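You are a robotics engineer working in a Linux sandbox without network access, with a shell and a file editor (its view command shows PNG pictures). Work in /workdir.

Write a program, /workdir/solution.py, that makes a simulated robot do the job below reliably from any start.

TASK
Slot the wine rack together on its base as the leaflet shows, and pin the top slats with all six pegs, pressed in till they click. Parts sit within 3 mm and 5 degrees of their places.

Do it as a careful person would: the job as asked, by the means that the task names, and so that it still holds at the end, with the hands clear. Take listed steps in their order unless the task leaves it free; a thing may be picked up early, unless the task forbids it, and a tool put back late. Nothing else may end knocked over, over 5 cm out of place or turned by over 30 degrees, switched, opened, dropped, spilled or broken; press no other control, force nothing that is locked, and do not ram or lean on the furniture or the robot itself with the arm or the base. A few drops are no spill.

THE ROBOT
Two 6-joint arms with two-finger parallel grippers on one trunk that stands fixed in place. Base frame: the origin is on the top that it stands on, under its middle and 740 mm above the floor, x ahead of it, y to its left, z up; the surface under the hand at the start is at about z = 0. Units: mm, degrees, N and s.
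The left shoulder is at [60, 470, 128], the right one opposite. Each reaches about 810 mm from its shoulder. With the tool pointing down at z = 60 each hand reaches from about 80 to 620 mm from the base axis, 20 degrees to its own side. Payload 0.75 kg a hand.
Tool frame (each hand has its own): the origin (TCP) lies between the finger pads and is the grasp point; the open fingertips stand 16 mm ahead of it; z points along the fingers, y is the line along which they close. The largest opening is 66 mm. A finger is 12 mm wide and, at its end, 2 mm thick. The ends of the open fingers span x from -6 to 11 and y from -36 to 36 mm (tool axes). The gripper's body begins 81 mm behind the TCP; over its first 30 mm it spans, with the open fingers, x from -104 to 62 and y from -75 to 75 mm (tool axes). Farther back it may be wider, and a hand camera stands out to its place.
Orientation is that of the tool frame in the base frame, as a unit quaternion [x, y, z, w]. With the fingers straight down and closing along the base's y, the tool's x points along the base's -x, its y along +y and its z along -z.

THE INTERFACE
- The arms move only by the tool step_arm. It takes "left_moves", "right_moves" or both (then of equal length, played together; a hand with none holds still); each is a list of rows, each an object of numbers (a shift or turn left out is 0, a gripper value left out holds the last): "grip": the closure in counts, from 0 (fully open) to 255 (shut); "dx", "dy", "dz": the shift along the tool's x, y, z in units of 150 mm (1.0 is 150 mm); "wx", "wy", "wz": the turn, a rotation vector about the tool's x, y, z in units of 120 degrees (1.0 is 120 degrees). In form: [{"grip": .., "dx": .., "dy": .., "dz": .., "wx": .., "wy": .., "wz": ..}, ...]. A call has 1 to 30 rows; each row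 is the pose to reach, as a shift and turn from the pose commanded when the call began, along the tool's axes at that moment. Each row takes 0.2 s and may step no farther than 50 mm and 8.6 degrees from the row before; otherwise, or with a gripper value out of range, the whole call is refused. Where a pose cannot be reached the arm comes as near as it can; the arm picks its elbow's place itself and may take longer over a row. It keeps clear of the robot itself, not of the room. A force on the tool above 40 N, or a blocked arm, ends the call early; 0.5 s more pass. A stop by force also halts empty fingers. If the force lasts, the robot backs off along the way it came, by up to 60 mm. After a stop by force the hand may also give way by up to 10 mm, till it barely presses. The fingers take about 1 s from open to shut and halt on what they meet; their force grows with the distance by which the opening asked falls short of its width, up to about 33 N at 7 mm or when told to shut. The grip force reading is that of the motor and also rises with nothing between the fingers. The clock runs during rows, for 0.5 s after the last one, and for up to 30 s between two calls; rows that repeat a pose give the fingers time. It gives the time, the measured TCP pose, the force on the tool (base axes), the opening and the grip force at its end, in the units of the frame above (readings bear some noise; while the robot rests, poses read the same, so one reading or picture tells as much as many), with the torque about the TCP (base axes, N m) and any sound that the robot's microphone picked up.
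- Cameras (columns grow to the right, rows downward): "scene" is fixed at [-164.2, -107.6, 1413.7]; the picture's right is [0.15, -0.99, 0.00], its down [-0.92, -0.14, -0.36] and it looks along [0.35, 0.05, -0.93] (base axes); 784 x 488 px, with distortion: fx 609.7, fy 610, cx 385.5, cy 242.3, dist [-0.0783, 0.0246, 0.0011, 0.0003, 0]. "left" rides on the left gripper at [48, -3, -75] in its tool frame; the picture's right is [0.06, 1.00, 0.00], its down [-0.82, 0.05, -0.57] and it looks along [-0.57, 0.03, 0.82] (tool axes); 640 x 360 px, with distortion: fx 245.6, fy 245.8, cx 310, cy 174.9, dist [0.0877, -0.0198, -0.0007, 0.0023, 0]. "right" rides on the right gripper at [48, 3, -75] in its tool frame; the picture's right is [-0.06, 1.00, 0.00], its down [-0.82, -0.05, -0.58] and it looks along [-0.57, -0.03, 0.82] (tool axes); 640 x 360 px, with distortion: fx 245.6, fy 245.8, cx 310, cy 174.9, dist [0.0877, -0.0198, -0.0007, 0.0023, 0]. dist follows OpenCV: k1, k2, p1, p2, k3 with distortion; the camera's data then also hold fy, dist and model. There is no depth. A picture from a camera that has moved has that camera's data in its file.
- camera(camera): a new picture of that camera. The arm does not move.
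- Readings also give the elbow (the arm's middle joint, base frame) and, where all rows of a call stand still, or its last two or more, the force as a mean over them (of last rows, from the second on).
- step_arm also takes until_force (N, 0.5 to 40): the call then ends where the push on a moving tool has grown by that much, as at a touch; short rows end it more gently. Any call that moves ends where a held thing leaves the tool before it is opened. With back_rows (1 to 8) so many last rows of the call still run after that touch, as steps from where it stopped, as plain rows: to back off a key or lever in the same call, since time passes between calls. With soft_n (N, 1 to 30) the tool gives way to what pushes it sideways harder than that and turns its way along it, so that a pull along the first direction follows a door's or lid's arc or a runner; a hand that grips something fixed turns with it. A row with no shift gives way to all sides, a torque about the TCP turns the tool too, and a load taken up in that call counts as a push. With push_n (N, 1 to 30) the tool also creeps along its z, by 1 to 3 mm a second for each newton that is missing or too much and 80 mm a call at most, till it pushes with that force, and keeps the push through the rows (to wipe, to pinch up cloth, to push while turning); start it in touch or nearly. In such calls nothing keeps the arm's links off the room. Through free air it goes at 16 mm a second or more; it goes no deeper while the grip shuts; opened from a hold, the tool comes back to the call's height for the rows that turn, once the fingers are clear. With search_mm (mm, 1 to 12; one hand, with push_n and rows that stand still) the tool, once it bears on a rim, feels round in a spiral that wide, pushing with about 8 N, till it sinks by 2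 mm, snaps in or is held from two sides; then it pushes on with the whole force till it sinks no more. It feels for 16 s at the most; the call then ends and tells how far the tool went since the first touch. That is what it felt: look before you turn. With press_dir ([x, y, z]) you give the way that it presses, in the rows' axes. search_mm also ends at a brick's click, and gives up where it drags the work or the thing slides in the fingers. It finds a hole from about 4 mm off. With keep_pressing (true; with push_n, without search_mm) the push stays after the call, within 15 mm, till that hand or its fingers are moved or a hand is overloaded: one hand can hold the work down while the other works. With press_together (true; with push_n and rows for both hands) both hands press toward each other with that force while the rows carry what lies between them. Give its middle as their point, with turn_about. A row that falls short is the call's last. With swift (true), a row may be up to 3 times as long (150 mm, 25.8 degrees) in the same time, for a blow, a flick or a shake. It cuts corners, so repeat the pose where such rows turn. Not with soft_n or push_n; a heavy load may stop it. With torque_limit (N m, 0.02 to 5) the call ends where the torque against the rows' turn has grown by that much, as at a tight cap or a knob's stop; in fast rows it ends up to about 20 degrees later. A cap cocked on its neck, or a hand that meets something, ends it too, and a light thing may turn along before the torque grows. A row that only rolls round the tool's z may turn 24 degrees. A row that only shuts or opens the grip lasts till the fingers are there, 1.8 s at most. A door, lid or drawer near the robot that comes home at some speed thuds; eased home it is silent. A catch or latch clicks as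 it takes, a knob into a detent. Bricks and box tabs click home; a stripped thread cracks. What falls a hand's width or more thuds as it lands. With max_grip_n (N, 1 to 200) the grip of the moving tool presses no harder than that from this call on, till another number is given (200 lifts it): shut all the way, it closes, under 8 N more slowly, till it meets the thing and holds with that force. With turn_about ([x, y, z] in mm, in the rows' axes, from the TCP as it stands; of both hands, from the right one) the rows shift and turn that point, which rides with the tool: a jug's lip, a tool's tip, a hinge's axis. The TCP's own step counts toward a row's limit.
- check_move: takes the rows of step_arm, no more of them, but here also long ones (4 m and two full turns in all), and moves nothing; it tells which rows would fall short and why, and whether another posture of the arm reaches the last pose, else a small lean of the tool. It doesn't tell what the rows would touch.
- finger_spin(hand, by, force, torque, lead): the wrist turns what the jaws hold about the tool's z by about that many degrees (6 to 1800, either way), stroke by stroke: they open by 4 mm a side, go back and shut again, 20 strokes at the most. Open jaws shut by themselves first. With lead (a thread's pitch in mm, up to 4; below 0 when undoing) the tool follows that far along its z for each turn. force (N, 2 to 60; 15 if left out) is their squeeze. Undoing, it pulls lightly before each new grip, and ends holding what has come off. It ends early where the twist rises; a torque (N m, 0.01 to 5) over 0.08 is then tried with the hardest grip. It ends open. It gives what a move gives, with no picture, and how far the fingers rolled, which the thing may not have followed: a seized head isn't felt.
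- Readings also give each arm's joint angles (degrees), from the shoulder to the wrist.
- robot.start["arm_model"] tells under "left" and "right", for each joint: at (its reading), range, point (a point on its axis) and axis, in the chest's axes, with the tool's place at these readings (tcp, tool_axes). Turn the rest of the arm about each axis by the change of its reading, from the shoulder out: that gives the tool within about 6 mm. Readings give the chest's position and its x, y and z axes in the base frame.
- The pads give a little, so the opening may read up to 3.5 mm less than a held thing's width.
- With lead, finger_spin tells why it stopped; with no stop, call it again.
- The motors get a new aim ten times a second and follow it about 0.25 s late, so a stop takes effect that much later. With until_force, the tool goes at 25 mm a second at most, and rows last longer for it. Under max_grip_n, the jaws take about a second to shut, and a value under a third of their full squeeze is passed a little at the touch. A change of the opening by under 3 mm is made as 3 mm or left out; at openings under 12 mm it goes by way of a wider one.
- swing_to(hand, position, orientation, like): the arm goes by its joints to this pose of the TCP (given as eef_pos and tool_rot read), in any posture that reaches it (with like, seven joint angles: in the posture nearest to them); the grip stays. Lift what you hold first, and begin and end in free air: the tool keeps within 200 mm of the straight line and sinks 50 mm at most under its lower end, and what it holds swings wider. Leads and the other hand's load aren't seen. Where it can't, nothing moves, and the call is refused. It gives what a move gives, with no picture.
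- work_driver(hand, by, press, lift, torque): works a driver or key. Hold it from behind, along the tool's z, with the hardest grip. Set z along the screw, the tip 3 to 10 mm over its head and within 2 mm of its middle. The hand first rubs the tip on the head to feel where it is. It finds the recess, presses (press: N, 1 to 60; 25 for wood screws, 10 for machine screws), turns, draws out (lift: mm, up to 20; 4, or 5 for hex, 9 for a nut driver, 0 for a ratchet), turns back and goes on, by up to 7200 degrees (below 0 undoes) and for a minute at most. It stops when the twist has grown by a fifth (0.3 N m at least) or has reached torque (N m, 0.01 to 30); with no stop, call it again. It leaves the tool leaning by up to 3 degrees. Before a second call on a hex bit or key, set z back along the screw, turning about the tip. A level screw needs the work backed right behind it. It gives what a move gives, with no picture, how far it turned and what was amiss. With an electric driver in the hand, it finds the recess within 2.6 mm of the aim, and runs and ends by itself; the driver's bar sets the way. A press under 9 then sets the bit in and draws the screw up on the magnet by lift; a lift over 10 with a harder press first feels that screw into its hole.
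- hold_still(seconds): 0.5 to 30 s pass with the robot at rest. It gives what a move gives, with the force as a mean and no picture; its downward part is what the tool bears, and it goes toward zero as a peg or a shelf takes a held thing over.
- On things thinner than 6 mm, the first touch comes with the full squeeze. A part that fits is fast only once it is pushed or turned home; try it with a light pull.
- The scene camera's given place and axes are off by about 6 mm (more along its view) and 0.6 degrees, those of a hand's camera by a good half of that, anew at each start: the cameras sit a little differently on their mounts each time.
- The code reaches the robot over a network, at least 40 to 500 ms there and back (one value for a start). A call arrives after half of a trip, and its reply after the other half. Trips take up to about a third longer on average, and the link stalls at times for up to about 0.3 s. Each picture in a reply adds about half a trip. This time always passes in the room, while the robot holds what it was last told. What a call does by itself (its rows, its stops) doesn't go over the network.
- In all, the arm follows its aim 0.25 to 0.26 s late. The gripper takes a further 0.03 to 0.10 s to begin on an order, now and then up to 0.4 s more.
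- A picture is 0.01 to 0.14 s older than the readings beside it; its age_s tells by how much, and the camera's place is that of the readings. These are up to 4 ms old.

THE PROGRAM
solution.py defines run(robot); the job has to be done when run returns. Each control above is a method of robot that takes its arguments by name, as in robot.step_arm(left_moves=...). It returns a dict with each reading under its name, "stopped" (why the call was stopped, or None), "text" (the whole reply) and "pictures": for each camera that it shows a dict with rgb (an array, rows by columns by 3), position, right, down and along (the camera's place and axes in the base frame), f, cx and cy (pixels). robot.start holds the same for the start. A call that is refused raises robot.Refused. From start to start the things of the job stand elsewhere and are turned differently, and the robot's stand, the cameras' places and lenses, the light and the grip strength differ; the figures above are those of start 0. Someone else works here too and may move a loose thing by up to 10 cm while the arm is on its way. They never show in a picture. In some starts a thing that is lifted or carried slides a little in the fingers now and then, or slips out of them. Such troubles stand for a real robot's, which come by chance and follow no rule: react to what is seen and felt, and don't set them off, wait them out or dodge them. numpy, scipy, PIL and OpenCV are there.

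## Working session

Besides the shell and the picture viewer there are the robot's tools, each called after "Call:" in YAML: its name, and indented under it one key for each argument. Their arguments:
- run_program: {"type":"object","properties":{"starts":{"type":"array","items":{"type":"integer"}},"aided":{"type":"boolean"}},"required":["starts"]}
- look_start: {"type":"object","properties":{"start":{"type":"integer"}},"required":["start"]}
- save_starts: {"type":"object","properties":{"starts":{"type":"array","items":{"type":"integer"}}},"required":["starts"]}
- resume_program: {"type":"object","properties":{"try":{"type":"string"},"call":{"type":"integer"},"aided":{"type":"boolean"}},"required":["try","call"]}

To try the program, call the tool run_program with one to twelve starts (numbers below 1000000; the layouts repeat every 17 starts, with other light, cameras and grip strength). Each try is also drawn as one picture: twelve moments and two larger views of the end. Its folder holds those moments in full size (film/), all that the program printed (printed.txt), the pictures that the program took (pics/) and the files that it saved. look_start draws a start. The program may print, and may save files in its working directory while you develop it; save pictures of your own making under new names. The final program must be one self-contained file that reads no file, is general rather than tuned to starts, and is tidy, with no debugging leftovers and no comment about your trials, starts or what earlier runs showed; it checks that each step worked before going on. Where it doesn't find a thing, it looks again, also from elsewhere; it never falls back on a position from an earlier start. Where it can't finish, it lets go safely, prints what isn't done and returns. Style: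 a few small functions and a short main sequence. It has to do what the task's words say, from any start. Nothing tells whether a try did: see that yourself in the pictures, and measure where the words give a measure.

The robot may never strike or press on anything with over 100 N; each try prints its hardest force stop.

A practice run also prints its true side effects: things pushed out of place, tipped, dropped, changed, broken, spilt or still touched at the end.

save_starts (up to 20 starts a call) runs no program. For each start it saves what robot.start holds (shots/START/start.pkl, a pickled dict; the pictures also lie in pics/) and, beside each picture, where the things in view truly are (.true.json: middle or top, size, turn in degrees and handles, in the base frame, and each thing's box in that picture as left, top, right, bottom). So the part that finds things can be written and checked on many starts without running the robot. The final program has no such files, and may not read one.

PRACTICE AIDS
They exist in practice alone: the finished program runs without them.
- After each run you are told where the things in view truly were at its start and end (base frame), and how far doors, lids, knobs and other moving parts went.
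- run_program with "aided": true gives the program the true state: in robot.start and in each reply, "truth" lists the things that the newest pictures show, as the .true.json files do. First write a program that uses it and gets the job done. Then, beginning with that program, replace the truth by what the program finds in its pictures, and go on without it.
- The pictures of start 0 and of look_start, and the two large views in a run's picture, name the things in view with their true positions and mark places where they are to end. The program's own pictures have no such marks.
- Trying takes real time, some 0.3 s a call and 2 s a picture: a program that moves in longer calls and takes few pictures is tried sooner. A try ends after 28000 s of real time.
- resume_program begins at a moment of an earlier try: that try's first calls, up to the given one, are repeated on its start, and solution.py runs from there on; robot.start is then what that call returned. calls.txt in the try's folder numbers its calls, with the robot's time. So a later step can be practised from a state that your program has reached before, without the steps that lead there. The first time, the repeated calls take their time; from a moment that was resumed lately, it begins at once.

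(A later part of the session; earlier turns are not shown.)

```bash
cd /workdir; cat src/f_plan.py src/g_rack.py
```

```text
# ---------------------------------------------------------------- keeping clear

def cloud(hull, spacing):
    """Points spread over the skin of a convex solid."""
    corners = hull.corners
    points = (corners + np.linspace(0, 1, 41)[:, None, None, None] * (corners[:, None] - corners)).reshape(-1, 3)
    points = points[hull.distance(points) > -1]
    return np.vstack([corners, points[np.unique(np.round(points / spacing), axis=0, return_index=True)[1]]])


FINGER_CLOUDS = [cloud(hull, 11) for hull in FINGERS]
HAND_CLOUDS = [cloud(hull, 14) for frame, hull in LINKS if frame == 5]
ARM_CLOUDS = [(frame, cloud(hull, 32)) for frame, hull in LINKS if 1 < frame < 5]
TABLE = [(box_hull((-60, -900, -300), (900, 900, -3)), np.eye(4))]
FIXTURES = [(box_hull(low, high), np.eye(4)) for low, high in (
    ((815, -900, 0), (900, 900, 900)), ((-300, 780, 0), (900, 900, 900)), ((-300, -900, 0), (900, -780, 900)),
    ((-300, -50, 0), (48, 50, 900)), ((-300, -200, 250), (0, 200, 900)))] + [
    (round_hull([(radius, 0), (radius, height)]), shift(60, y))
    for y in (470, -470) for radius, height in ((108, 12), (68, 78), (52, 160))]


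def hand(tools, opening):
    """The pieces of a hand at these poses, fingers first, each as points, poses and extra room wanted."""
    fingers = [(points, tools @ shift(0, side * opening / 2), 0) for points, side in zip(FINGER_CLOUDS, (1, -1))]
    return fingers + [(points, tools, 3) for points in HAND_CLOUDS]


def bodies(arm, q, opening, load=None):
    """The moving pieces of an arm in these postures. Its load may slide down in the fingers."""
    F = arm.frames(q)
    out = hand(F[5], opening) + [(points, F[frame], 10) for frame, points in ARM_CLOUDS]
    return out + [(load.kind.points, shift(0, 0, -slide) @ F[5] @ arm.grip, -slide / 4) for slide in (0, 36) if load]


class Room:
    """Posed solids to keep clear of."""

    def __init__(self, solids):
        self.solids = [solid for solid, _ in solids]
        self.into = inverse(np.array([T @ solid.T for solid, T in solids]))
        self.low, self.high = (np.array([[getattr(s, end)] for s in self.solids]) for end in ('low', 'high'))

    def gaps(self, pieces, enough=25.0):
        """How near the pieces come to anything, for each of their poses."""
        gap = np.full(len(pieces[0][1]), enough)
        for points, poses, extra in pieces:
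            middle = (points.min(0) + points.max(0)) / 2
            local = (poses @ np.r_[middle, 1] @ np.swapaxes(self.into, 1, 2))[..., :3]
            rough = norm(local - np.clip(local, self.low, self.high)) - norm(points - middle).max() - extra
            for k in np.flatnonzero((rough < gap).any(1)):
                near = np.flatnonzero((rough[k] < gap) & (gap > 0))
                A = self.into[k] @ poses[near]
                exact = self.solids[k].distance(points @ np.swapaxes(A[:, :3, :3], 1, 2) + A[:, None, :3, 3])
                gap[near] = np.minimum(gap[near], exact.min(1) - extra)
        return gap


OWN_FOOT = Room([(round_hull([(r, -128), (r, top)]), np.eye(4)) for r, top in ((123, -35), (53, 48))])
LEVERS = np.array([10, 10, 8, 4, 5, 2.5])


def allowed(q, opening):
    """The robot keeps a hand away from the foot of its arm, and goes by its readings in that."""
    return OWN_FOOT.gaps(hand(chain(q)[5], opening), 1.0) > 0


def between(a, b, step=10.0):
    return np.linspace(a, b, 2 + int(norm((b - a) * LEVERS) / step))


def stopovers(arm, ends, spread, count=150):
    """Random postures above both ends of a way and in between."""
    far = RANDOM.uniform(0, 1, (count, 1, 1))
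    moves = far * (RANDOM.normal(0, 45 * spread, (count, 2, 3)) + [0, 0, 220])
    backed = arm.frames(ends)[5] @ shift(0, 0, -100 * far[..., 0] * RANDOM.uniform(0, 1, (count, 2)))
    above = arm.solve(shift(*np.moveaxis(moves, -1, 0)) @ backed)
    first, last = np.where(np.isnan(above), ends, above).swapaxes(0, 1)
    q = (first + RANDOM.uniform(-0.1, 1.1, (3, count, 1)) * (last - first)).reshape(-1, 6)
    q = np.vstack([*above, q + spread * RANDOM.normal([0, -12, -8, 0, 0, 0], [6, 14, 14, 8, 12, 15], q.shape)])
    return q[np.all((q > LOWEST) & (q < HIGHEST), 1)]


def way_out(arm, start, gaps):
    """Postures that lead from the start, by short steps, up and away to where there is more room."""
    way = [start]
    for _ in range(20):
        near = np.clip(way[-1] + 20 * unit(RANDOM.normal(size=(50, 6))) / LEVERS, LOWEST, HIGHEST)
        moved = arm.frames(near)[5][:, :3, 3] - arm.frames(start)[5][:3, 3]
        way.append(near[np.argmax(gaps(near) + 0.12 * norm(moved) + 0.06 * moved[:, 2])])
    return np.array(way[1:])


def shortest_way(nodes, passable):
    """Indices that lead from node 0 to node 1, trying each link only when it is wanted."""
    lengths, checked = norm((nodes[:, None] - nodes) * LEVERS) + 1, set()
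    lengths[lengths > np.sort(lengths, 1)[:, :20].max(1, keepdims=True)] = np.inf
    for _ in range(150):
        before, way = dijkstra(lengths, directed=False, indices=1, return_predecessors=True)[1], [0]
        while before[way[-1]] >= 0:
            way.append(before[way[-1]])
        blocked = [link for link in zip(way, way[1:]) if link not in checked and not passable(*nodes[list(link)])]
        checked.update(zip(way, way[1:]))
        if not blocked:
            return way[:len(way) * (len(way) > 1)]
        for a, b in blocked:
            lengths[a, b] = lengths[b, a] = np.inf


def cut_corners(way, passable):
    kept = [0]
    while kept[-1] < len(way) - 1:
        kept.append(next(k for k in range(len(way) - 1, kept[-1], -1)
                         if k == kept[-1] + 1 or passable(way[kept[-1]], way[k])))
    return way[kept]


def route(arm, goal, room, shunned=None):
    """Postures that lead the arm to the goal clear of the room, and its load clear of what is shunned.
    Less room is asked for near the two ends and near the ways out from them."""
    ends = np.array([arm.q, goal])

    def gaps(q):
        pieces = bodies(arm, q, arm.width, arm.load)
        return np.minimum(room.gaps(pieces), shunned.gaps(pieces[-1:]) if shunned else np.inf)

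    def clear(q):
        away = norm((q[:, None] - tight) * LEVERS)
        wanted = np.minimum(0.7 * np.maximum(tight_gaps, 0) + 0.06 * away, tight_gaps + 0.4 * away).min(1)
        return (gaps(q) >= wanted.clip(max=21) - 1) & (allowed(q, arm.width) | (away[:, :2].min(1) < 25))

    def passable(a, b):
        return clear(between(a, b)).all()

    if np.isnan(goal).any():
        raise NoWay('out of reach of the %s arm' % arm.name)
    tight, tight_gaps, outlets = ends, gaps(ends), ends
    if tight_gaps[1] < -2:
        raise NoWay('no room for the %s arm' % arm.name)
    if passable(*ends):
        return ends
    for spread in (0.7, 1.0, 1.0, 1.5, 2.0):
        q = stopovers(arm, outlets, spread)
        nodes = np.vstack([tight, q[clear(q)]])
        way = shortest_way(nodes, passable)
        if way:
            return cut_corners(nodes[way], passable)
        exits = np.array([way_out(arm, end, gaps) for end in ends])
        outlets, exits = exits[:, -1], exits.reshape(-1, 6)
        tight = np.vstack([ends, exits[gaps(exits) > min(4, gaps(ends).min())]])
        tight_gaps = gaps(tight)
    raise NoWay('no way for the %s arm' % arm.name)


# ---------------------------------------------------------------- choosing grasps

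HOVER = 55.0


def backed_off(tool):
    """Where the empty hand comes from and goes back to."""
    return tool @ shift(12 * tool[..., 2, 0], 0, 12 * tool[..., 2, 2] - 38)


def lifted(tool):
    return shift(0, 0, HOVER) @ tool


def over_table(tools):
    """The tool poses, raised where the fingertips would meet the table."""
    tips = tools[..., 2, :] @ np.array([(x, y, 16, 1) for x in TIP_X + TIP_WIDTH / 2 * np.array([-1, 1])
                                        for y in (-10, 10)]).T
    return shift(0, 0, np.maximum(1 - tips.min(-1), 0)) @ tools


def clears_table(tools, openings):
    return (tools[:, 2, 2] < 0.1) & (Room(TABLE).gaps(hand(over_table(tools), openings), 3.0) > 2.5)


class Holds:
    """Ways to hold one kind of part. Each family gives the fingertips' poses in the part's frame, the part's
    thickness there, the opening, the cost, and whether the hold is too rough for anything but moving the part."""

    def __init__(self, kind, *families):
        tools = np.vstack([family[0] for family in families]) @ shift(-TIP_X, 0, -16)
        columns = np.hstack([np.broadcast_arrays(*family[1:]) for family in families])
        room, pieces = Room([(solid, np.eye(4)) for solid in kind.solids]), hand(tools, columns[1])
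        free = (room.gaps(pieces[:2]) > 0.6) & (room.gaps(pieces[2:]) > 3)
        self.tools, self.rough = tools[free], columns[3, free] > 0
        self.thickness, self.openings, self.costs = columns[:3, free]

    def suit(self, T):
        """Tells which holds keep the hand off the table for a part at T."""
        return clears_table(T @ self.tools, self.openings)


def face_holds(kind, offsets):
    """Rails and boards are held well down their faces; where it is tight, nearer to the top and opened less."""
    x, lean, spin, way = combinations(offsets, np.arange(-60, 61, 10.0), (0, 180), range(3))
    depth, reach, opening, cost = np.array([(30, 16, 28, 0), (17, 16, 28, 1), (12, 11, 23, 3)])[way].T
    tips = pointing(x, 0, kind.high[2] - depth, 0, lean, spin) @ shift(0, 0, reach)
    return tips, 15, opening, (lean / 40) ** 2 + (x / 40) ** 2 + cost, False


def ear_holds(kind, notch_at):
    """One that lies flat is held by a corner, with one finger in the notch next to it."""
    end, lean, spin = combinations((-1, 1), np.arange(15, 61, 5.0), (0, 180))
    ear, (y, z) = kind.high[0] - notch_at - 8, TIP_WIDTH / 2 * np.array([f(np.radians(lean)) for f in (np.cos, np.sin)])
    tips = turn('x', -90) @ pointing(end * (kind.high[0] - ear / 2), y - 7, z - 6, -90, lean, spin)
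    sides = [turn('z', a) @ T for a in (0, 180) for T in [np.eye(4), kind.flip][:1 + (kind in REVERSIBLE)]]
    return np.vstack([T @ tips for T in sides]), ear, ear + 8, np.tile((lean / 40) ** 2, len(sides)) + 6, True


def slat_holds():
    x, lean, spin = combinations((-112, -90, -60, -30, 0, 30, 60, 90, 112), np.arange(-60, 61, 10.0), (0, 180))
    tips = pointing(x, 0, 2 + TIP_WIDTH / 2 * np.abs(np.sin(np.radians(lean))), 0, lean, spin)
    return tips, 40, 49, (lean / 40) ** 2 + (x / 40) ** 2, np.abs(x) > 60


def peg_holds():
    """Pegs are held by the head. Held askew, by the shaft or end to end, one can only be brought nearer."""
    ways = [(32.5, skew, 28, abs(skew) / 10) for skew in range(-20, 21, 10)]
    ways += [(15, skew, 22 + abs(skew) / 4, 2 + (skew / 30) ** 2) for skew in range(-60, 61, 10)]
    ways += [(19.5, skew, 50, 3 + abs(abs(skew) - 90) / 5) for skew in (-80, -70, 70, 80, 90)]
    way, back, lean, spin = combinations(range(len(ways)), (0, 180), np.arange(0, 56, 5.0), (0, 180))
    along, skew, opening, cost = np.array(ways)[way].T
    x, _, z = apply(PEG.rest, along[:, None] * [0, 0, 1]).T
    beyond = (z - 1.5 - TIP_WIDTH / 2 * np.sin(np.radians(lean))) / np.cos(np.radians(lean))
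    tips = pointing(x, 0, z, 180 + skew + back, lean, spin) @ shift(0, 0, beyond)
    rough = (cost > 0) | (back > 0) | (lean < 10)
    return inverse(PEG.rest) @ tips, 16, opening, ((lean - 30 * ~rough) / 40) ** 2 + cost, rough


HOLDS = {RAIL: Holds(RAIL, face_holds(RAIL, (-84, 0, 84)), ear_holds(RAIL, HALF_SPAN)),
         **{kind: Holds(kind, face_holds(kind, (-30, 0, 30)), ear_holds(kind, RAIL_GAP)) for kind in (NOTCHED, DRILLED)},
         SLAT: Holds(SLAT, slat_holds()), PEG: Holds(PEG, peg_holds())}


def rate(arm, tools, openings, room=None):
    """How awkward it is to come to each of these tool poses; infinite where it cannot be done."""
    shape, tools = tools.shape[:-2], tools.reshape(-1, 4, 4)
    q = arm.solve(np.array([tools, shift(0, 0, 14) @ tools, lifted(tools), backed_off(tools)]))
    cost = (6 / (np.minimum(q - LOWEST, HIGHEST - q).min(0) + 3)).sum(1) + np.ptp(q, axis=0).max(1) / 30
    able = np.ptp(q, axis=0).max(1) < 35
    if room and able.any():
        q, opening = q[:, able].reshape(-1, 6), np.tile(np.broadcast_to(openings, shape).ravel()[able], 4)
        gap = (room.gaps(bodies(arm, q, opening), 8.0) * allowed(q, opening)).reshape(4, -1).min(0)
        cost[able] += np.where(gap > 2.5, 2 / np.maximum(gap - 2, 0.5), np.inf)
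    return np.where(able, cost, np.inf).reshape(shape)


def rate_holds(arm, kind, poses, room, chosen):
    """For each pose of a part and each hold, what it costs; holds not chosen are left infinite."""
    holds = HOLDS[kind]
    costs = np.full((len(poses), len(holds.costs)), np.inf)
    costs[:, chosen] = rate(arm, poses[:, None] @ holds.tools[chosen], holds.openings[chosen], room)
    return costs + holds.costs / 2


# ---------------------------------------------------------------- the rack

def board_slots(z):
    return shift(np.array([-HALF_SPAN, HALF_SPAN]), 0, z) @ turn('z', 90)


RAIL_ROWS, SLAT_ROWS = np.array([-RAIL_GAP, RAIL_GAP]), np.array([-SLAT_PITCH, 0, SLAT_PITCH])
STAGES = [(kind, list(slots)) for kind, slots in (
    (RAIL, shift(0, RAIL_ROWS, 20)), (NOTCHED, board_slots(60)), (RAIL, shift(0, RAIL_ROWS, 120)),
    (DRILLED, board_slots(160)), (SLAT, shift(0, SLAT_ROWS, 233)),
    (PEG, shift(*combinations((-HALF_SPAN, HALF_SPAN), SLAT_ROWS), 219)))]
PEG_PROUD, PEG_TOP = 12.0, np.array([0, 0, 38.0])  # a peg that stands less proud has its tip in the board
OVER_RACK = box_hull((-85, -75, 0), (85, 75, 900))


def joints(xs, ys, z):
    return np.stack(combinations(xs, ys, [z]), 1)


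# Where each kind of part bears on what lies under it, and where it bears the next ones.
ENDS = (-HALF_SPAN, HALF_SPAN)
FEET = {RAIL: joints(ENDS, 0, 8), NOTCHED: joints(RAIL_ROWS, 0, 8), DRILLED: joints(RAIL_ROWS, 0, 8),
        SLAT: joints(ENDS, 0, 0), PEG: joints(0, 0, 20)}
SEATS = {BASE: joints(ENDS, RAIL_ROWS, 28), RAIL: joints(ENDS, 0, 48), NOTCHED: joints(RAIL_ROWS, 0, 68),
         DRILLED: joints(SLAT_ROWS, 0, 73), SLAT: joints(ENDS, 0, 12)}


def fitted_slot(scene, kind, slot):
    """The pose of a slot, going by where the parts under it truly are. A peg goes midway between its two holes."""
    T = scene.base.T @ slot
    seats = np.vstack([apply(part.T, SEATS[part.kind]) for part in scene.rack() if part.kind in SEATS])
    seats = apply(inverse(T), seats)
    off = np.array([sorted(seats - foot, key=norm)[:1 + (kind is PEG)] for foot in FEET[kind]]).mean(1)
    off *= norm(off)[:, None] < 5
    skew = (off[-1, 1] - off[0, 1]) / (np.ptp(FEET[kind][:, 0]) + 1e-9)
    return T @ shift(*off.mean(0)) @ turn('z', np.degrees(skew))


def misfit(scene, part, slot):
    """How far the part's feet are from their seats, along the slot's axes."""
    feet = apply(inverse(fitted_slot(scene, part.kind, slot)) @ part.T, FEET[part.kind])
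    return np.abs(feet[np.argsort(feet[:, 0])] - FEET[part.kind]).max(0)


def sits_in(scene, part, slot):
    """Tells whether the part is in the slot. A slat's holes have to line up; a peg only has to stand in its hole."""
    tolerance = {SLAT: (1.9, 2.5, 1.8), PEG: (3.5, 3.5, PEG_PROUD + 8)}.get(part.kind, (3.5, 3.5, 2))
    return part.T is not None and np.all(misfit(scene, part, slot) < tolerance)


def claim_slots(scene):
    """Notes the parts that turn out to sit in a slot."""
    for kind, slots in STAGES:
        for part in [part for part in scene.loose() if part.kind is kind]:
            for slot in slots:
                if sits_in(scene, part, slot) and not any(p.slot is slot for p in scene.known([part])):
                    part.slot, part.home = slot, kind is not PEG


def turned_about(kind, T):
    """The poses in which a part of this kind is let go in the slot T."""
    if kind is PEG:
        return T @ shift(0, 0, PEG_PROUD) @ turn('z', np.arange(0, 360, 15.0))
    return T @ turn('z', np.array([0, 180.0]))


class Carry:
    """A plan to take a part with one hold and to let it go at a pose."""

    def __init__(self, cost, arm, part, hold, goal, slot=None):
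        self.cost, self.arm, self.part, self.goal, self.slot = cost, arm, part, goal, slot
        holds = HOLDS[part.kind]
        self.tool, self.thickness, self.opening = holds.tools[hold], holds.thickness[hold], holds.openings[hold]


def cheapest(plans):
    return min((plan for plan in plans if plan and plan.cost < np.inf), key=lambda plan: plan.cost, default=None)


def rate_picks(scene, part, solids, rough=False):
    """For each arm and hold, what it costs to take the part; holds like those that have failed cost more."""
    holds = HOLDS[part.kind]
    chosen = (~holds.rough | rough) & holds.suit(part.T)
    costs = {arm: rate_holds(arm, part.kind, part.T[None], scene.room(arm, solids), chosen)[0] for arm in scene.arms}
    for arm, tool in part.failed_holds:
        costs[arm] += 2 * (norm(untwist(inverse(tool) @ holds.tools)) < 22)
    return costs


def rate_slot(scene, kind, slot, solids):
    """For each arm and hold, the cost of the best way to put a part into this slot, and its pose then."""
    poses, out = turned_about(kind, scene.base.T @ slot), {}
    for arm in scene.arms:
        costs = rate_holds(arm, kind, poses, scene.room(arm, solids), ~HOLDS[kind].rough)
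        out[arm] = costs.min(0), poses[costs.argmin(0)]
    return out


def plan_carry(scene, parts, slots):
    """The easiest way to get one of the parts into one of the slots, or else to where that is easier."""
    kind, solids, plans = parts[0].kind, scene.solids(), []
    places = [rate_slot(scene, kind, slot, solids) for slot in slots]
    for part in parts:
        for arm, pick in rate_picks(scene, part, scene.solids([part])).items():
            for slot, (place, poses) in zip(slots, (rated[arm] for rated in places)):
                hold = np.argmin(pick + place)
                plans.append(Carry(pick[hold] + place[hold], arm, part, hold, poses[hold], slot))
    best = cheapest(plans)
    if best and best.cost < 9:
        return best
    return cheapest([best] + [plan_relay(scene, part, places, scene.solids([part])) for part in parts])


def rests(kind):
    """The ways to set a part down, best first. A drilled board that lay flat can only be stood on its end."""
    upright = [kind.rest, kind.rest @ kind.flip][:1 + (kind in REVERSIBLE)]
    return upright + [kind.lying(turn('y', angle)) for angle in (90, -90) if kind is DRILLED]


def free_spots(scene, kind, rest, solids):
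    """Poses on the table that have room for a part, and how crowded they are."""
    x, y, heading = RANDOM.uniform((110, -420, 0), (560, 420, 360), (6000, 3)).T
    spots = shift(x, y) @ turn('z', heading) @ rest
    gaps = Room(FIXTURES + solids).gaps([(kind.points[::3], spots, 0)], 40.0)
    return spots[gaps > 12], 20 / gaps[gaps > 12]


def plan_aside(scene, arm):
    """Where the arm can best set down what it holds."""
    for rest in rests(arm.load.kind) + [arm.load.kind.lying(shift(*-arm.load.T[:3, 3]) @ arm.load.T)]:
        if clears_table(rest @ inverse(arm.grip)[None], arm.width + 10):
            spots, crowding = free_spots(scene, arm.load.kind, rest, scene.solids())
            tools = over_table(spots @ inverse(arm.grip))
            costs = crowding + norm(tools[:, :3, 3] - arm.pose()[:3, 3]) / 200
            best = np.argsort(costs + rate(arm, tools, 0))[:400]
            costs = costs[best] + rate(arm, tools[best], arm.width + 10, scene.room(arm, scene.solids()))
            if costs.min(initial=np.inf) < np.inf:
                return spots[best[np.argmin(costs)]]
    raise NoWay('no room to set the %s down' % arm.load.kind.name)


def plan_relay(scene, part, places, later):
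    """A move to a spot on the table from which, amid the later solids, the part can go to one of the places."""
    holds, plans = HOLDS[part.kind], []
    picks = rate_picks(scene, part, scene.solids([part]), rough=True)
    for rest in rests(part.kind):
        onward = {arm: np.min([rated[arm][0] for rated in places], 0) for arm in scene.arms}
        if part.kind is DRILLED and rest[2, 2] < 0.7:
            if abs(part.T[2, 1]) < 0.5:
                break
            onward = dict.fromkeys(scene.arms, np.where(holds.suit(rest) & ~holds.rough, holds.costs, np.inf))
        first = {arm: np.where(holds.suit(rest), cost, np.inf) for arm, cost in picks.items()}
        if min(cost.min() for cost in first.values()) < np.inf:
            plans.append(best_spot(scene, part, rest, first, onward, later))
    return cheapest(plans)


def best_spot(scene, part, rest, first, onward, later):
    """The move to the spot that best suits one of the first holds and one of the onward ones."""
    kind, others = part.kind, scene.solids([part])
    spots, crowding = free_spots(scene, kind, rest, others + later)

    def leg(costs, poses, solids):
        best = {arm: (cost <= np.sort(cost)[5]) & (cost < np.inf) for arm, cost in costs.items()}
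        return np.array([cost + rate_holds(arm, kind, poses, solids and scene.room(arm, solids), best[arm])
                         for arm, cost in costs.items()])

    def total(chosen, now, then):
        rest_of_way = leg(onward, kind.righted(spots[chosen]), then).min((0, 2)) + crowding[chosen]
        return leg(first, spots[chosen], now) + rest_of_way[:, None]

    for batch in np.array_split(np.argsort(total(slice(None), None, None).min((0, 2)))[:720], 6):
        costs = total(batch, others, later)
        if costs.min(initial=np.inf) < np.inf:
            arm, spot, hold = np.unravel_index(np.argmin(costs), costs.shape)
            return Carry(0.7 * costs.min() + 4, scene.arms[arm], part, hold, spots[batch[spot]])


def fingertip_ways():
    """Poses of the shut hand whose lowest point is at the origin."""
    tools = pointing(0, 0, 0, *combinations(np.arange(0, 360, 15.0), np.arange(0, 71, 10.0), (0, 90, 180, 270)))
    corners = joints((TIP_X - TIP_WIDTH / 2, TIP_X + TIP_WIDTH / 2), (-2, 2), 16) @ np.swapaxes(tools[:, :3, :3], 1, 2)
    lowest = corners[..., 2:] < corners[..., 2:].min(1, keepdims=True) + 0.3
    tools[:, :3, 3] = -(corners * lowest).sum(1) / lowest.sum(1)
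    return tools


def plan_touch(scene, points, part):
    """The arm and the way in which its shut fingertips best get to all these points, the first clear of the part."""
    ways = fingertip_ways()
    tools = shift(*points.T[..., None]) @ ways
    costs = np.array([np.maximum(rate(arm, tools[0], 0, scene.room(arm, scene.solids())),
                                 rate(arm, tools[1:], 0, scene.room(arm, scene.solids([part]))).max(0))
                      + 8 * (1 + ways[:, 2, 2]) for arm in scene.arms])
    if costs.min() == np.inf:
        raise NoWay('the %s cannot be touched' % part.kind.name)
    arm, way = np.unravel_index(np.argmin(costs), costs.shape)
    return scene.arms[arm], ways[way]


def pushes(scene, part, count=1500):
    """Random pushes on the sides of a part: the fingertips' paths, and about where the part would then be."""
    E = part.kind.edges
    points, normals = apply(part.T, np.r_[E[:, :3], E[:, :3]]), np.r_[E[:, 6:9], E[:, 9:12]] @ part.T[:3, :3].T
    bottom = points[:, 2].min()
    k = RANDOM.choice(np.flatnonzero((np.abs(normals[:, 2]) < 0.7) & (points[:, 2] < bottom + 5)), count)
    at, length = np.c_[points[k, :2], np.full(count, bottom + 4)], RANDOM.uniform(20, 90, count)
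    way = turn('z', np.degrees(np.arctan2(-normals[k, 1], -normals[k, 0])) + RANDOM.uniform(-20, 20, count))[:, :3, 0]
    lever = at - part.middle()
    angle = np.degrees(length * np.cross(lever, way)[:, 2] / (norm(lever) ** 2 + points[:, :2].var(0).sum()))
    paths = at[:, None] + way[:, None] * np.c_[np.full(count, -10), length / 2, length][..., None]
    goals = shift(*paths[:, 2].T) @ turn('z', angle * RANDOM.uniform(0.5, 1, count)) @ shift(*-at.T) @ part.T
    return paths[np.abs(angle) < 40], goals[np.abs(angle) < 40]


def plan_push(scene, part):
    """A push that leaves the part easier to take: the arm, its first and last pose, and the part's pose then."""
    (paths, goals), kind = pushes(scene, part), part.kind
    solids = scene.solids([other for other in scene.parts if other is part or other.kind is PEG])
    room, poses = Room(FIXTURES + solids), np.r_[part.T[None], goals]
    gaps, fingers = room.gaps([(kind.points, poses, 0)]), room.gaps([(joints(0, 0, 25), shift(*paths[:, 0].T), 0)])
    free = np.flatnonzero((gaps[1:] > min(gaps[0] - 1, 3)) & (fingers > 20))[:150]
    costs = [rate_holds(arm, kind, goals[free], scene.room(arm, solids), HOLDS[kind].suit(part.T)) for arm in scene.arms]
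    costs = np.min(costs, (0, 2), initial=20) - room.gaps([(kind.middle[None], goals[free], 0)], 120.0) / 20
    for k in free[np.argsort(costs)]:
        with contextlib.suppress(NoWay):
            arm, way = plan_touch(scene, paths[k], part)
            return arm, shift(*paths[k, 0]) @ way, shift(*paths[k, 2]) @ way, goals[k]
    raise NoWay('the %s cannot be pushed free' % kind.name)


def plan_clearing(scene, part):
    """A move for a part that has fallen over or would be hard to get at once the rack has grown, else None."""
    order = [kind for kind, _ in STAGES]
    staying = [s for p in scene.known() if p.kind not in order[:order.index(part.kind) + 1] for s in p.solids()]
    slots = [T for kind, slots in STAGES if kind is part.kind for T in slots]
    height = slots[-1][2, 3] + part.kind.high[2]
    later = staying + [(box_hull((-135, -95, 0), (135, 95, height)), scene.base.T)]
    now, then = (min(cost.min() for cost in rate_picks(scene, part, solids, True).values()) for solids in (staying, later))
    if then > now + 1 or part.fallen():
        return plan_relay(scene, part, [rate_slot(scene, part.kind, T, staying) for T in slots], later)
```

```bash
cd /workdir; cat src/h_robot.py src/b_shapes.py
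```

```text
# ---------------------------------------------------------------- moving and looking

def efforts(postures):
    """For each step of a path, the share of the longest row that it takes."""
    T = chain(postures)[5]
    steps = untwist(inverse(T[:-1]) @ T[1:])
    return np.maximum(norm(steps[:, :3]) / 49, norm(steps[:, 3:]) / 8.4)


def resample(values, marks, wanted):
    return np.array([np.interp(wanted, marks, column) for column in values.T]).T


def spread_rows(paths, pace):
    """Equally many postures along each path, closer together at both ends."""
    paths = [np.vstack([between(a, b, 4.0) for a, b in zip(path, path[1:])]) for path in paths]
    marks = [np.r_[0, np.cumsum(efforts(path) + 1e-6)] for path in paths]
    counts = np.arange(1, int(max(mark[-1] for mark in marks) / pace) + 4)
    progress = np.cumsum(np.minimum(np.minimum(counts, counts[::-1]), 3))
    return [resample(path, mark, mark[-1] * progress / progress[-1]) for path, mark in zip(paths, marks)]


class Rig:
    """The robot, driven by the true geometry that the scene holds."""

    def __init__(self, robot):
        self.robot, self.scene, self.last_sight, self.clicks = robot, Scene(robot.start), {}, 0
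        self.arms = self.scene.arms

    def ask(self, control, **arguments):
        try:
            reply = getattr(self.robot, control)(**arguments)
        except self.robot.Refused as refusal:
            raise Trouble(str(refusal))
        self.clicks += 'snap' in reply['text']
        return reply

    def call(self, control, **arguments):
        reply = self.ask(control, **arguments)
        for arm in self.arms:
            arm.read(reply)
            if arm.load and arm.load.T is not None:
                arm.load.T = arm.pose() @ arm.grip
        return reply

    def swing(self, arm, command):
        """Goes to a posture by its joints; this also makes sure of what the arm is commanded to."""
        T = arm.as_read(command)
        self.call('swing_to', hand=arm.name, position=T[:3, 3].tolist(),
                  orientation=Rotation.from_matrix(T[:3, :3]).as_quat().tolist(), like=list(arm.angles))
        arm.command = command

    def play(self, commands):
        """Sends joint commands as rows; gives the last reply."""
        paths = {arm: np.vstack([arm.command, rows]) for arm, rows in commands.items()}
        pieces = np.ceil(np.max([efforts(path) for path in paths.values()], 0) + 1e-6).astype(int)
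        wanted = np.concatenate([k + np.arange(1, n + 1) / n for k, n in enumerate(pieces)])
        for chunk in np.array_split(wanted, 1 + len(wanted) // 21):
            moves = {}
            for arm, path in paths.items():
                rows = resample(path, np.arange(len(path)), chunk)
                steps = untwist(inverse(arm.as_read(arm.command)) @ arm.as_read(rows)) / np.repeat([150, 120], 3)
                moves[arm.name + '_moves'] = [dict(zip(('dx', 'dy', 'dz', 'wx', 'wy', 'wz'), s)) for s in steps.tolist()]
                arm.command = rows[-1]
            reply = self.call('step_arm', **moves)
            if reply['stopped'] or 'out of reach' in reply['text']:
                for arm in paths:
                    arm.command = arm.q if reply['stopped'] else arm.q + lag(arm.q, 0)
                raise Trouble('the arm was stopped: %s' % (reply['stopped'] or 'out of reach'))
        return reply

    def glide(self, paths, pace=0.7, free=True):
        """Takes arms along paths of postures. What is left over in free air is made up for from then on."""
        rows = spread_rows([np.vstack([arm.q, path]) for arm, path in paths.items()], pace)
        reply = self.play({arm: arm.commands_for(postures) for arm, postures in zip(paths, rows)})
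        for arm, postures in zip(paths, rows):
            arm.bias = np.clip(0.85 * arm.bias + 0.4 * free * np.abs(arm.ways) * (arm.q - postures[-1]), -0.4, 0.4)
        return reply

    def travel(self, arm, posture):
        """Goes to a posture. A peg is carried round the rack if it can be, as it would be lost in there."""
        scene = self.scene
        room = scene.room(arm, scene.solids(), scene.other(arm).q)
        if arm.load and arm.load.kind is PEG:
            with contextlib.suppress(NoWay):
                return self.glide({arm: route(arm, posture, room, Room([(OVER_RACK, scene.base.T)]))[1:]})
        return self.glide({arm: route(arm, posture, room)[1:]})

    def park(self, arm):
        if np.abs(arm.q - arm.parked()).max() > 3:
            self.travel(arm, arm.parked())

    def make_room(self, arm, postures):
        """Parks the other arm if it is in the way of these postures."""
        other = self.scene.other(arm)
        if Room(other.solids(other.q)).gaps(bodies(arm, postures, OPEN)).min() < 25:
            self.park(other)

    def straight(self, arm, T, pace=0.2, free=True):
        """Takes the tool straight to T, or most of the way where T is just out of reach."""
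        here = arm.pose()
        path = arm.solve(here @ twist(np.linspace(0, 1, 11)[1:, None] * untwist(inverse(here) @ T)))
        reached = np.argmax(np.r_[np.isnan(path).any(1), True])
        if reached < 5:
            raise NoWay('out of reach of the %s arm' % arm.name)
        return self.glide({arm: path[:reached]}, pace, free)

    def settle(self, arm, T, within=0.7, free=True):
        """Brings the tool to T as exactly as the joints allow; height and turn matter less."""
        for _ in range(5):
            here = arm.pose()
            error = np.r_[here[:3, 3] - T[:3, 3], untwist(inverse(T) @ here)[3:]]
            if norm(error * [1, 1, 0.4, 0.6, 0.6, 0.6]) < within:
                break
            self.straight(arm, T, free=free)

    def wiggle(self, arm, T):
        """Circles about T, so that what bears on a chamfer slides in."""
        k = np.arange(18)
        radius = np.minimum(3, 1.5 * np.minimum(k + 1, k[::-1]))
        path = arm.solve(shift(radius * np.cos(k * np.pi / 4), radius * np.sin(k * np.pi / 4)) @ T)
        if not np.isnan(path).any():
            self.play({arm: arm.commands_for(path)})

    def bear_down(self, arm, T, force):
        """Makes the fingertips, at T, push down with this force."""
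        above, q = arm.solve(shift(0, 0, np.array([10, 0])) @ T)
        ways = np.round(0.55 * np.clip((q - above) / NEGLIGIBLE, -1, 1))
        strain = joint_torques(q, HAND + 16, [0, 0, -force]) / STIFFNESS
        return self.play({arm: np.linspace(arm.command, q + lag(q, ways) - arm.bias + strain, 6)[1:]})

    def open_to(self, arm, width):
        if abs(width - arm.width) > 1.5 or not width:
            counts = round(float(np.clip((OPEN - width) / 0.26, 0, 255))) if width else 255
            self.call('step_arm', **{arm.name + '_moves': [{'grip': counts}]})

    def pictures(self, *owners):
        sights = []
        for owner in owners:
            picture = self.ask('camera', camera=owner.name)['pictures'][owner.name]
            sights.append(Sight(owner, picture, self.arms))
            self.last_sight[owner] = sights[-1]
            if self.scene.table_colour:
                sights[-1].classify(self.scene.table_colour[owner])
        return sights

    def look(self, *owners, doubtful=()):
        """Brings the scene up to date with new pictures."""
        traces = self.scene.follow(self.pictures(*owners), doubtful)
        for arm in self.arms:
            if arm.load and arm.load.T is not None:
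                arm.grip = inverse(arm.pose()) @ arm.load.T
        return traces

    def watch(self, arm, point, distance, part=None, keep_out=()):
        """Brings this arm's camera to where it has a good view of the point, or of the part there."""
        scene, other = self.scene, self.scene.other(arm)
        heading, lean, far, spin = combinations(np.arange(0, 360, 15.0), (25, 40, 52, 64, 76), (1, 1.25, 1.6), (0, 180))
        eyes = pointing(*point, heading, lean, spin) @ shift(0, 0, -distance * far) @ turn('y', 18)
        q = arm.solve(eyes @ shift(*-arm.mount[:3, 3]))
        able = np.flatnonzero(np.minimum(q - LOWEST, HIGHEST - q).min(1) > 4)
        room = scene.room(arm, scene.solids() + list(keep_out), other.q)
        able = able[(room.gaps(bodies(arm, q[able], OPEN), 30.0) >= 30) & allowed(q[able], OPEN)]
        crossing = norm(np.cross(unit(eyes[:, :3, 3] - point), unit(other.camera(other.q)[0][:3, 3] - point)))
        worth = (0.4 + crossing) / far * np.sin(np.radians(lean)) ** 0.3 - norm((q - arm.q) * LEVERS) / 5000
        if not part:
            worth -= hidden(point, eyes[:, :3, 3], scene.solids())
        able = able[np.argsort(-worth[able])][:24]
        if part:
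            worth[able] *= [self.view_of(part, arm, q[k]) * far[k] + 1 for k in able]
        self.open_to(arm, OPEN)
        for k in able[np.argsort(-worth[able])][:4]:
            try:
                return self.glide({arm: route(arm, q[k], room)[1:]})
            except NoWay:
                continue

    def view_of(self, part, arm, q):
        """How much of the part's edges the arm's camera would see from this posture."""
        sight = copy.copy(self.last_sight[arm])
        sight.q, sight.postures = q, [(a, q, OPEN) if a is arm else (a, a.q, a.width) for a in self.arms]
        return agreement(self.scene.traces([sight], [part]))[1]


# ---------------------------------------------------------------- shapes
# An edge sample is a row of: point, tangent, the normals of its two faces, length.

class Hull:
    """A convex solid."""

    def __init__(self, corners):
        corners = np.array(corners, float)
        self.planes = np.unique(ConvexHull(corners).equations.round(4), axis=0)
        self.corners, self.low, self.high, self.T = corners, corners.min(0), corners.max(0), np.eye(4)

    def distance(self, points):
        return (points @ self.planes[:, :3].T + self.planes[:, 3]).max(-1)


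class Prism:
    """An anticlockwise outline in x and z, swept along y."""

    def __init__(self, outline, thickness, T=np.eye(4)):
        flat = np.array(outline, float)
        self.corners, self.half, self.T = np.insert(flat, 1, 0, axis=1), thickness / 2, T
        self.low, self.high = self.corners.min(0) - [0, self.half, 0], self.corners.max(0) + [0, self.half, 0]
        mask = np.zeros(np.ceil(np.ptp(flat, axis=0)[::-1] * 2).astype(int) + 9, np.uint8)
        cv2.fillPoly(mask, [np.round(((flat - flat.min(0)) * 2 + 4) * 16).astype(np.int32)], 1, shift=4)
        outside, inside = (cv2.distanceTransform(m, cv2.DIST_L2, 5) for m in (1 - mask, mask))
        self.field = (outside - inside + mask) / 2

    def distance(self, points):
        nearest = np.clip(points, self.low, self.high)
        cell = ((nearest - self.low) * 2 + 4.5).astype(int)
        flat = self.field[cell[..., 2], cell[..., 0]] + norm((points - nearest)[..., ::2])
        return np.maximum(flat, np.abs(points[..., 1]) - self.half)

    def edges(self, step):
        sides = np.roll(self.corners, -1, 0) - self.corners
        across = np.array([0, 1.0, 0])
        normals, rows = np.cross(across, unit(sides)), []
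        for k, (corner, side) in enumerate(zip(self.corners, sides)):
            for face in (across, -across):
                rows += line_samples(corner + self.half * face, side, normals[k], face, step)
            rows += line_samples(corner - self.half * across, 2 * self.half * across, normals[k], normals[k - 1], step)
        rows = np.array(rows)
        rows[:, :12] = (rows[:, :12].reshape(-1, 3) @ self.T[:3, :3].T).reshape(-1, 12)
        rows[:, :3] += self.T[:3, 3]
        return rows


def line_samples(start, run, normal, other_normal, step):
    count = max(1, round(norm(run) / step))
    return [np.r_[start + run * (k + 0.5) / count, unit(run), normal, other_normal, norm(run) / count]
            for k in range(count)]


def lathe_edges(profile, x=0.0, y=0.0, sides=20):
    """Edges of a profile of (radius, z) turned about a vertical axis."""
    points = np.insert(np.array(profile, float), 1, 0, axis=1)
    runs = np.diff(points, axis=0)
    normals, rows = np.cross([0, 1.0, 0], unit(runs)), []
    for k in range(sides):
        R, before, after = (turn('z', 360 * (k + d) / sides)[:3, :3] for d in (0, -0.5, 0.5))
        for i in range(1, len(runs)):
            rows.append(np.r_[R @ points[i], R[:, 1], R @ normals[i - 1], R @ normals[i],
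                              2 * np.pi * points[i, 0] / sides])
            if runs[i, 2] > 0:
                rows += line_samples(R @ points[i], R @ runs[i], before @ normals[i], after @ normals[i], 2.5)
    return np.array(rows) + np.r_[x, y, np.zeros(11)]


def hole_edges(x, y, z, radius):
    return lathe_edges([(radius + 1, z), (radius, z), (radius, z - 1)], x, y, 14)


def round_hull(profile):
    return Hull([(r * np.cos(a), r * np.sin(a), z) for r, z in profile for a in np.arange(12) * np.pi / 6])


def box_hull(low, high):
    return Hull(np.stack(combinations(*zip(low, high)), 1))


def notch(x, width=16.0, depth=8.0):
    """A chamfered cut, as (x, depth) from right to left."""
    half = [(width / 2 + 2, 0), (width / 2, 2), (width / 2, depth)]
    return [(x + a, d) for a, d in half] + [(x - a, d) for a, d in half[::-1]]


def scallop(x, radius=38.4, depth=18.1):
    angles = np.linspace(1, -1, 9) * np.arccos(1 - depth / radius)
    return list(zip(x + radius * np.sin(angles), depth - radius + radius * np.cos(angles)))


def plank(length, height, thickness, top=(), bottom=(), T=np.eye(4)):
    half = length / 2
    outline = [(-half, 0)] + [(-x, d) for x, d in bottom] + [(half, 0), (half, height)]
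    return Prism(outline + [(x, height - d) for x, d in top] + [(-half, height)], thickness, T)


LIGHT, DARK, BARE = range(3)
HALF_SPAN, RAIL_GAP, SLAT_PITCH = 105.0, 58.0, 56.0


class Kind:
    """What the parts of one sort share: shape, colour, and how they rest on the table."""

    def __init__(self, name, colour, wood, extra_edges=(), rest=np.eye(4), backing=()):
        self.name, self.colour, self.wood, self.solids, self.rest = name, colour, wood, [*wood, *backing], rest
        self.edges = np.vstack([s.edges(5.0) for s in wood if isinstance(s, Prism)] + list(extra_edges))
        self.points = np.vstack([self.edges[::2, :3]] + [solid.corners for solid in backing])
        self.low, self.high = self.edges[:, :3].min(0), self.edges[:, :3].max(0)
        self.middle = (self.low + self.high) / 2
        self.inner_points = np.vstack([self.points, (self.points + self.middle) / 2])
        self.flip = shift(*self.middle) @ turn('x', 180) @ shift(*-self.middle)

    def lying(self, R):
        """The pose in which the part, turned by R, rests on the table."""
        x, y, _ = apply(R, self.middle)
        return shift(-x, -y, -apply(R, self.points)[:, 2].min()) @ R

    def righted(self, T):
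        """A part that is the same either way up never counts as upside down."""
        return np.where(self in REVERSIBLE and T[..., 2:3, 2:3] < -0.7, T @ self.flip, T)


def distance_to(solids, points):
    return np.min([solid.distance(apply(inverse(solid.T), points)) for solid in solids], 0)


BOARD_CUTS = notch(RAIL_GAP) + notch(-RAIL_GAP)
RAIL_CUTS = notch(HALF_SPAN) + scallop(44) + scallop(-44) + notch(-HALF_SPAN)
GROOVES = [p for k in (1, 0, -1) for p in notch(k * SLAT_PITCH, 40.6, 3)]
PEG_SHAFT, PEG_HEAD = [(2.5, 0), (4, 3), (4, 26)], [(8, 26), (8, 36.5), (6.5, 38)]

BASE = Kind('base', LIGHT, [plank(195, 15.5, 160)] + [
    plank(170, 36, 15, BOARD_CUTS, T=shift(x) @ turn('z', 90)) for x in (-HALF_SPAN, HALF_SPAN)])
RAIL = Kind('rail', DARK, [plank(250, 56, 15, RAIL_CUTS, RAIL_CUTS)])
NOTCHED = Kind('notched board', LIGHT, [plank(170, 76, 15, BOARD_CUTS, BOARD_CUTS)])
DRILLED = Kind('drilled board', LIGHT, [plank(170, 76, 15, GROOVES, BOARD_CUTS)],
               [hole_edges(k * SLAT_PITCH, 0, 73, 4.0) for k in (-1, 0, 1)])
SLAT = Kind('slat', DARK, [plank(250, 12, 40)], [hole_edges(x, 0, 12, 4.3) for x in (-HALF_SPAN, HALF_SPAN)])
PEG = Kind('peg', LIGHT, [round_hull(PEG_SHAFT), round_hull(PEG_HEAD)],
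           [lathe_edges([(0, 0)] + PEG_SHAFT + PEG_HEAD + [(0, 38)])], rest=shift(-18.7, 0, 3.2) @ turn('y', 80))
REVERSIBLE = (RAIL, NOTCHED, SLAT)
HOLDER = Kind('peg holder', LIGHT, [plank(124, 22, 68)])
# The leaflet is known by its dark drawing of the rack from above.
LEAFLET = Kind('leaflet', DARK, [plank(101, 64, 6, T=turn('x', -30) @ shift(0, 2.5, 16))],
               backing=[Hull([(x, y, z) for x in (-312, 109) for y, z in ((0, 0), (153, 266), (195, 0))])])
```

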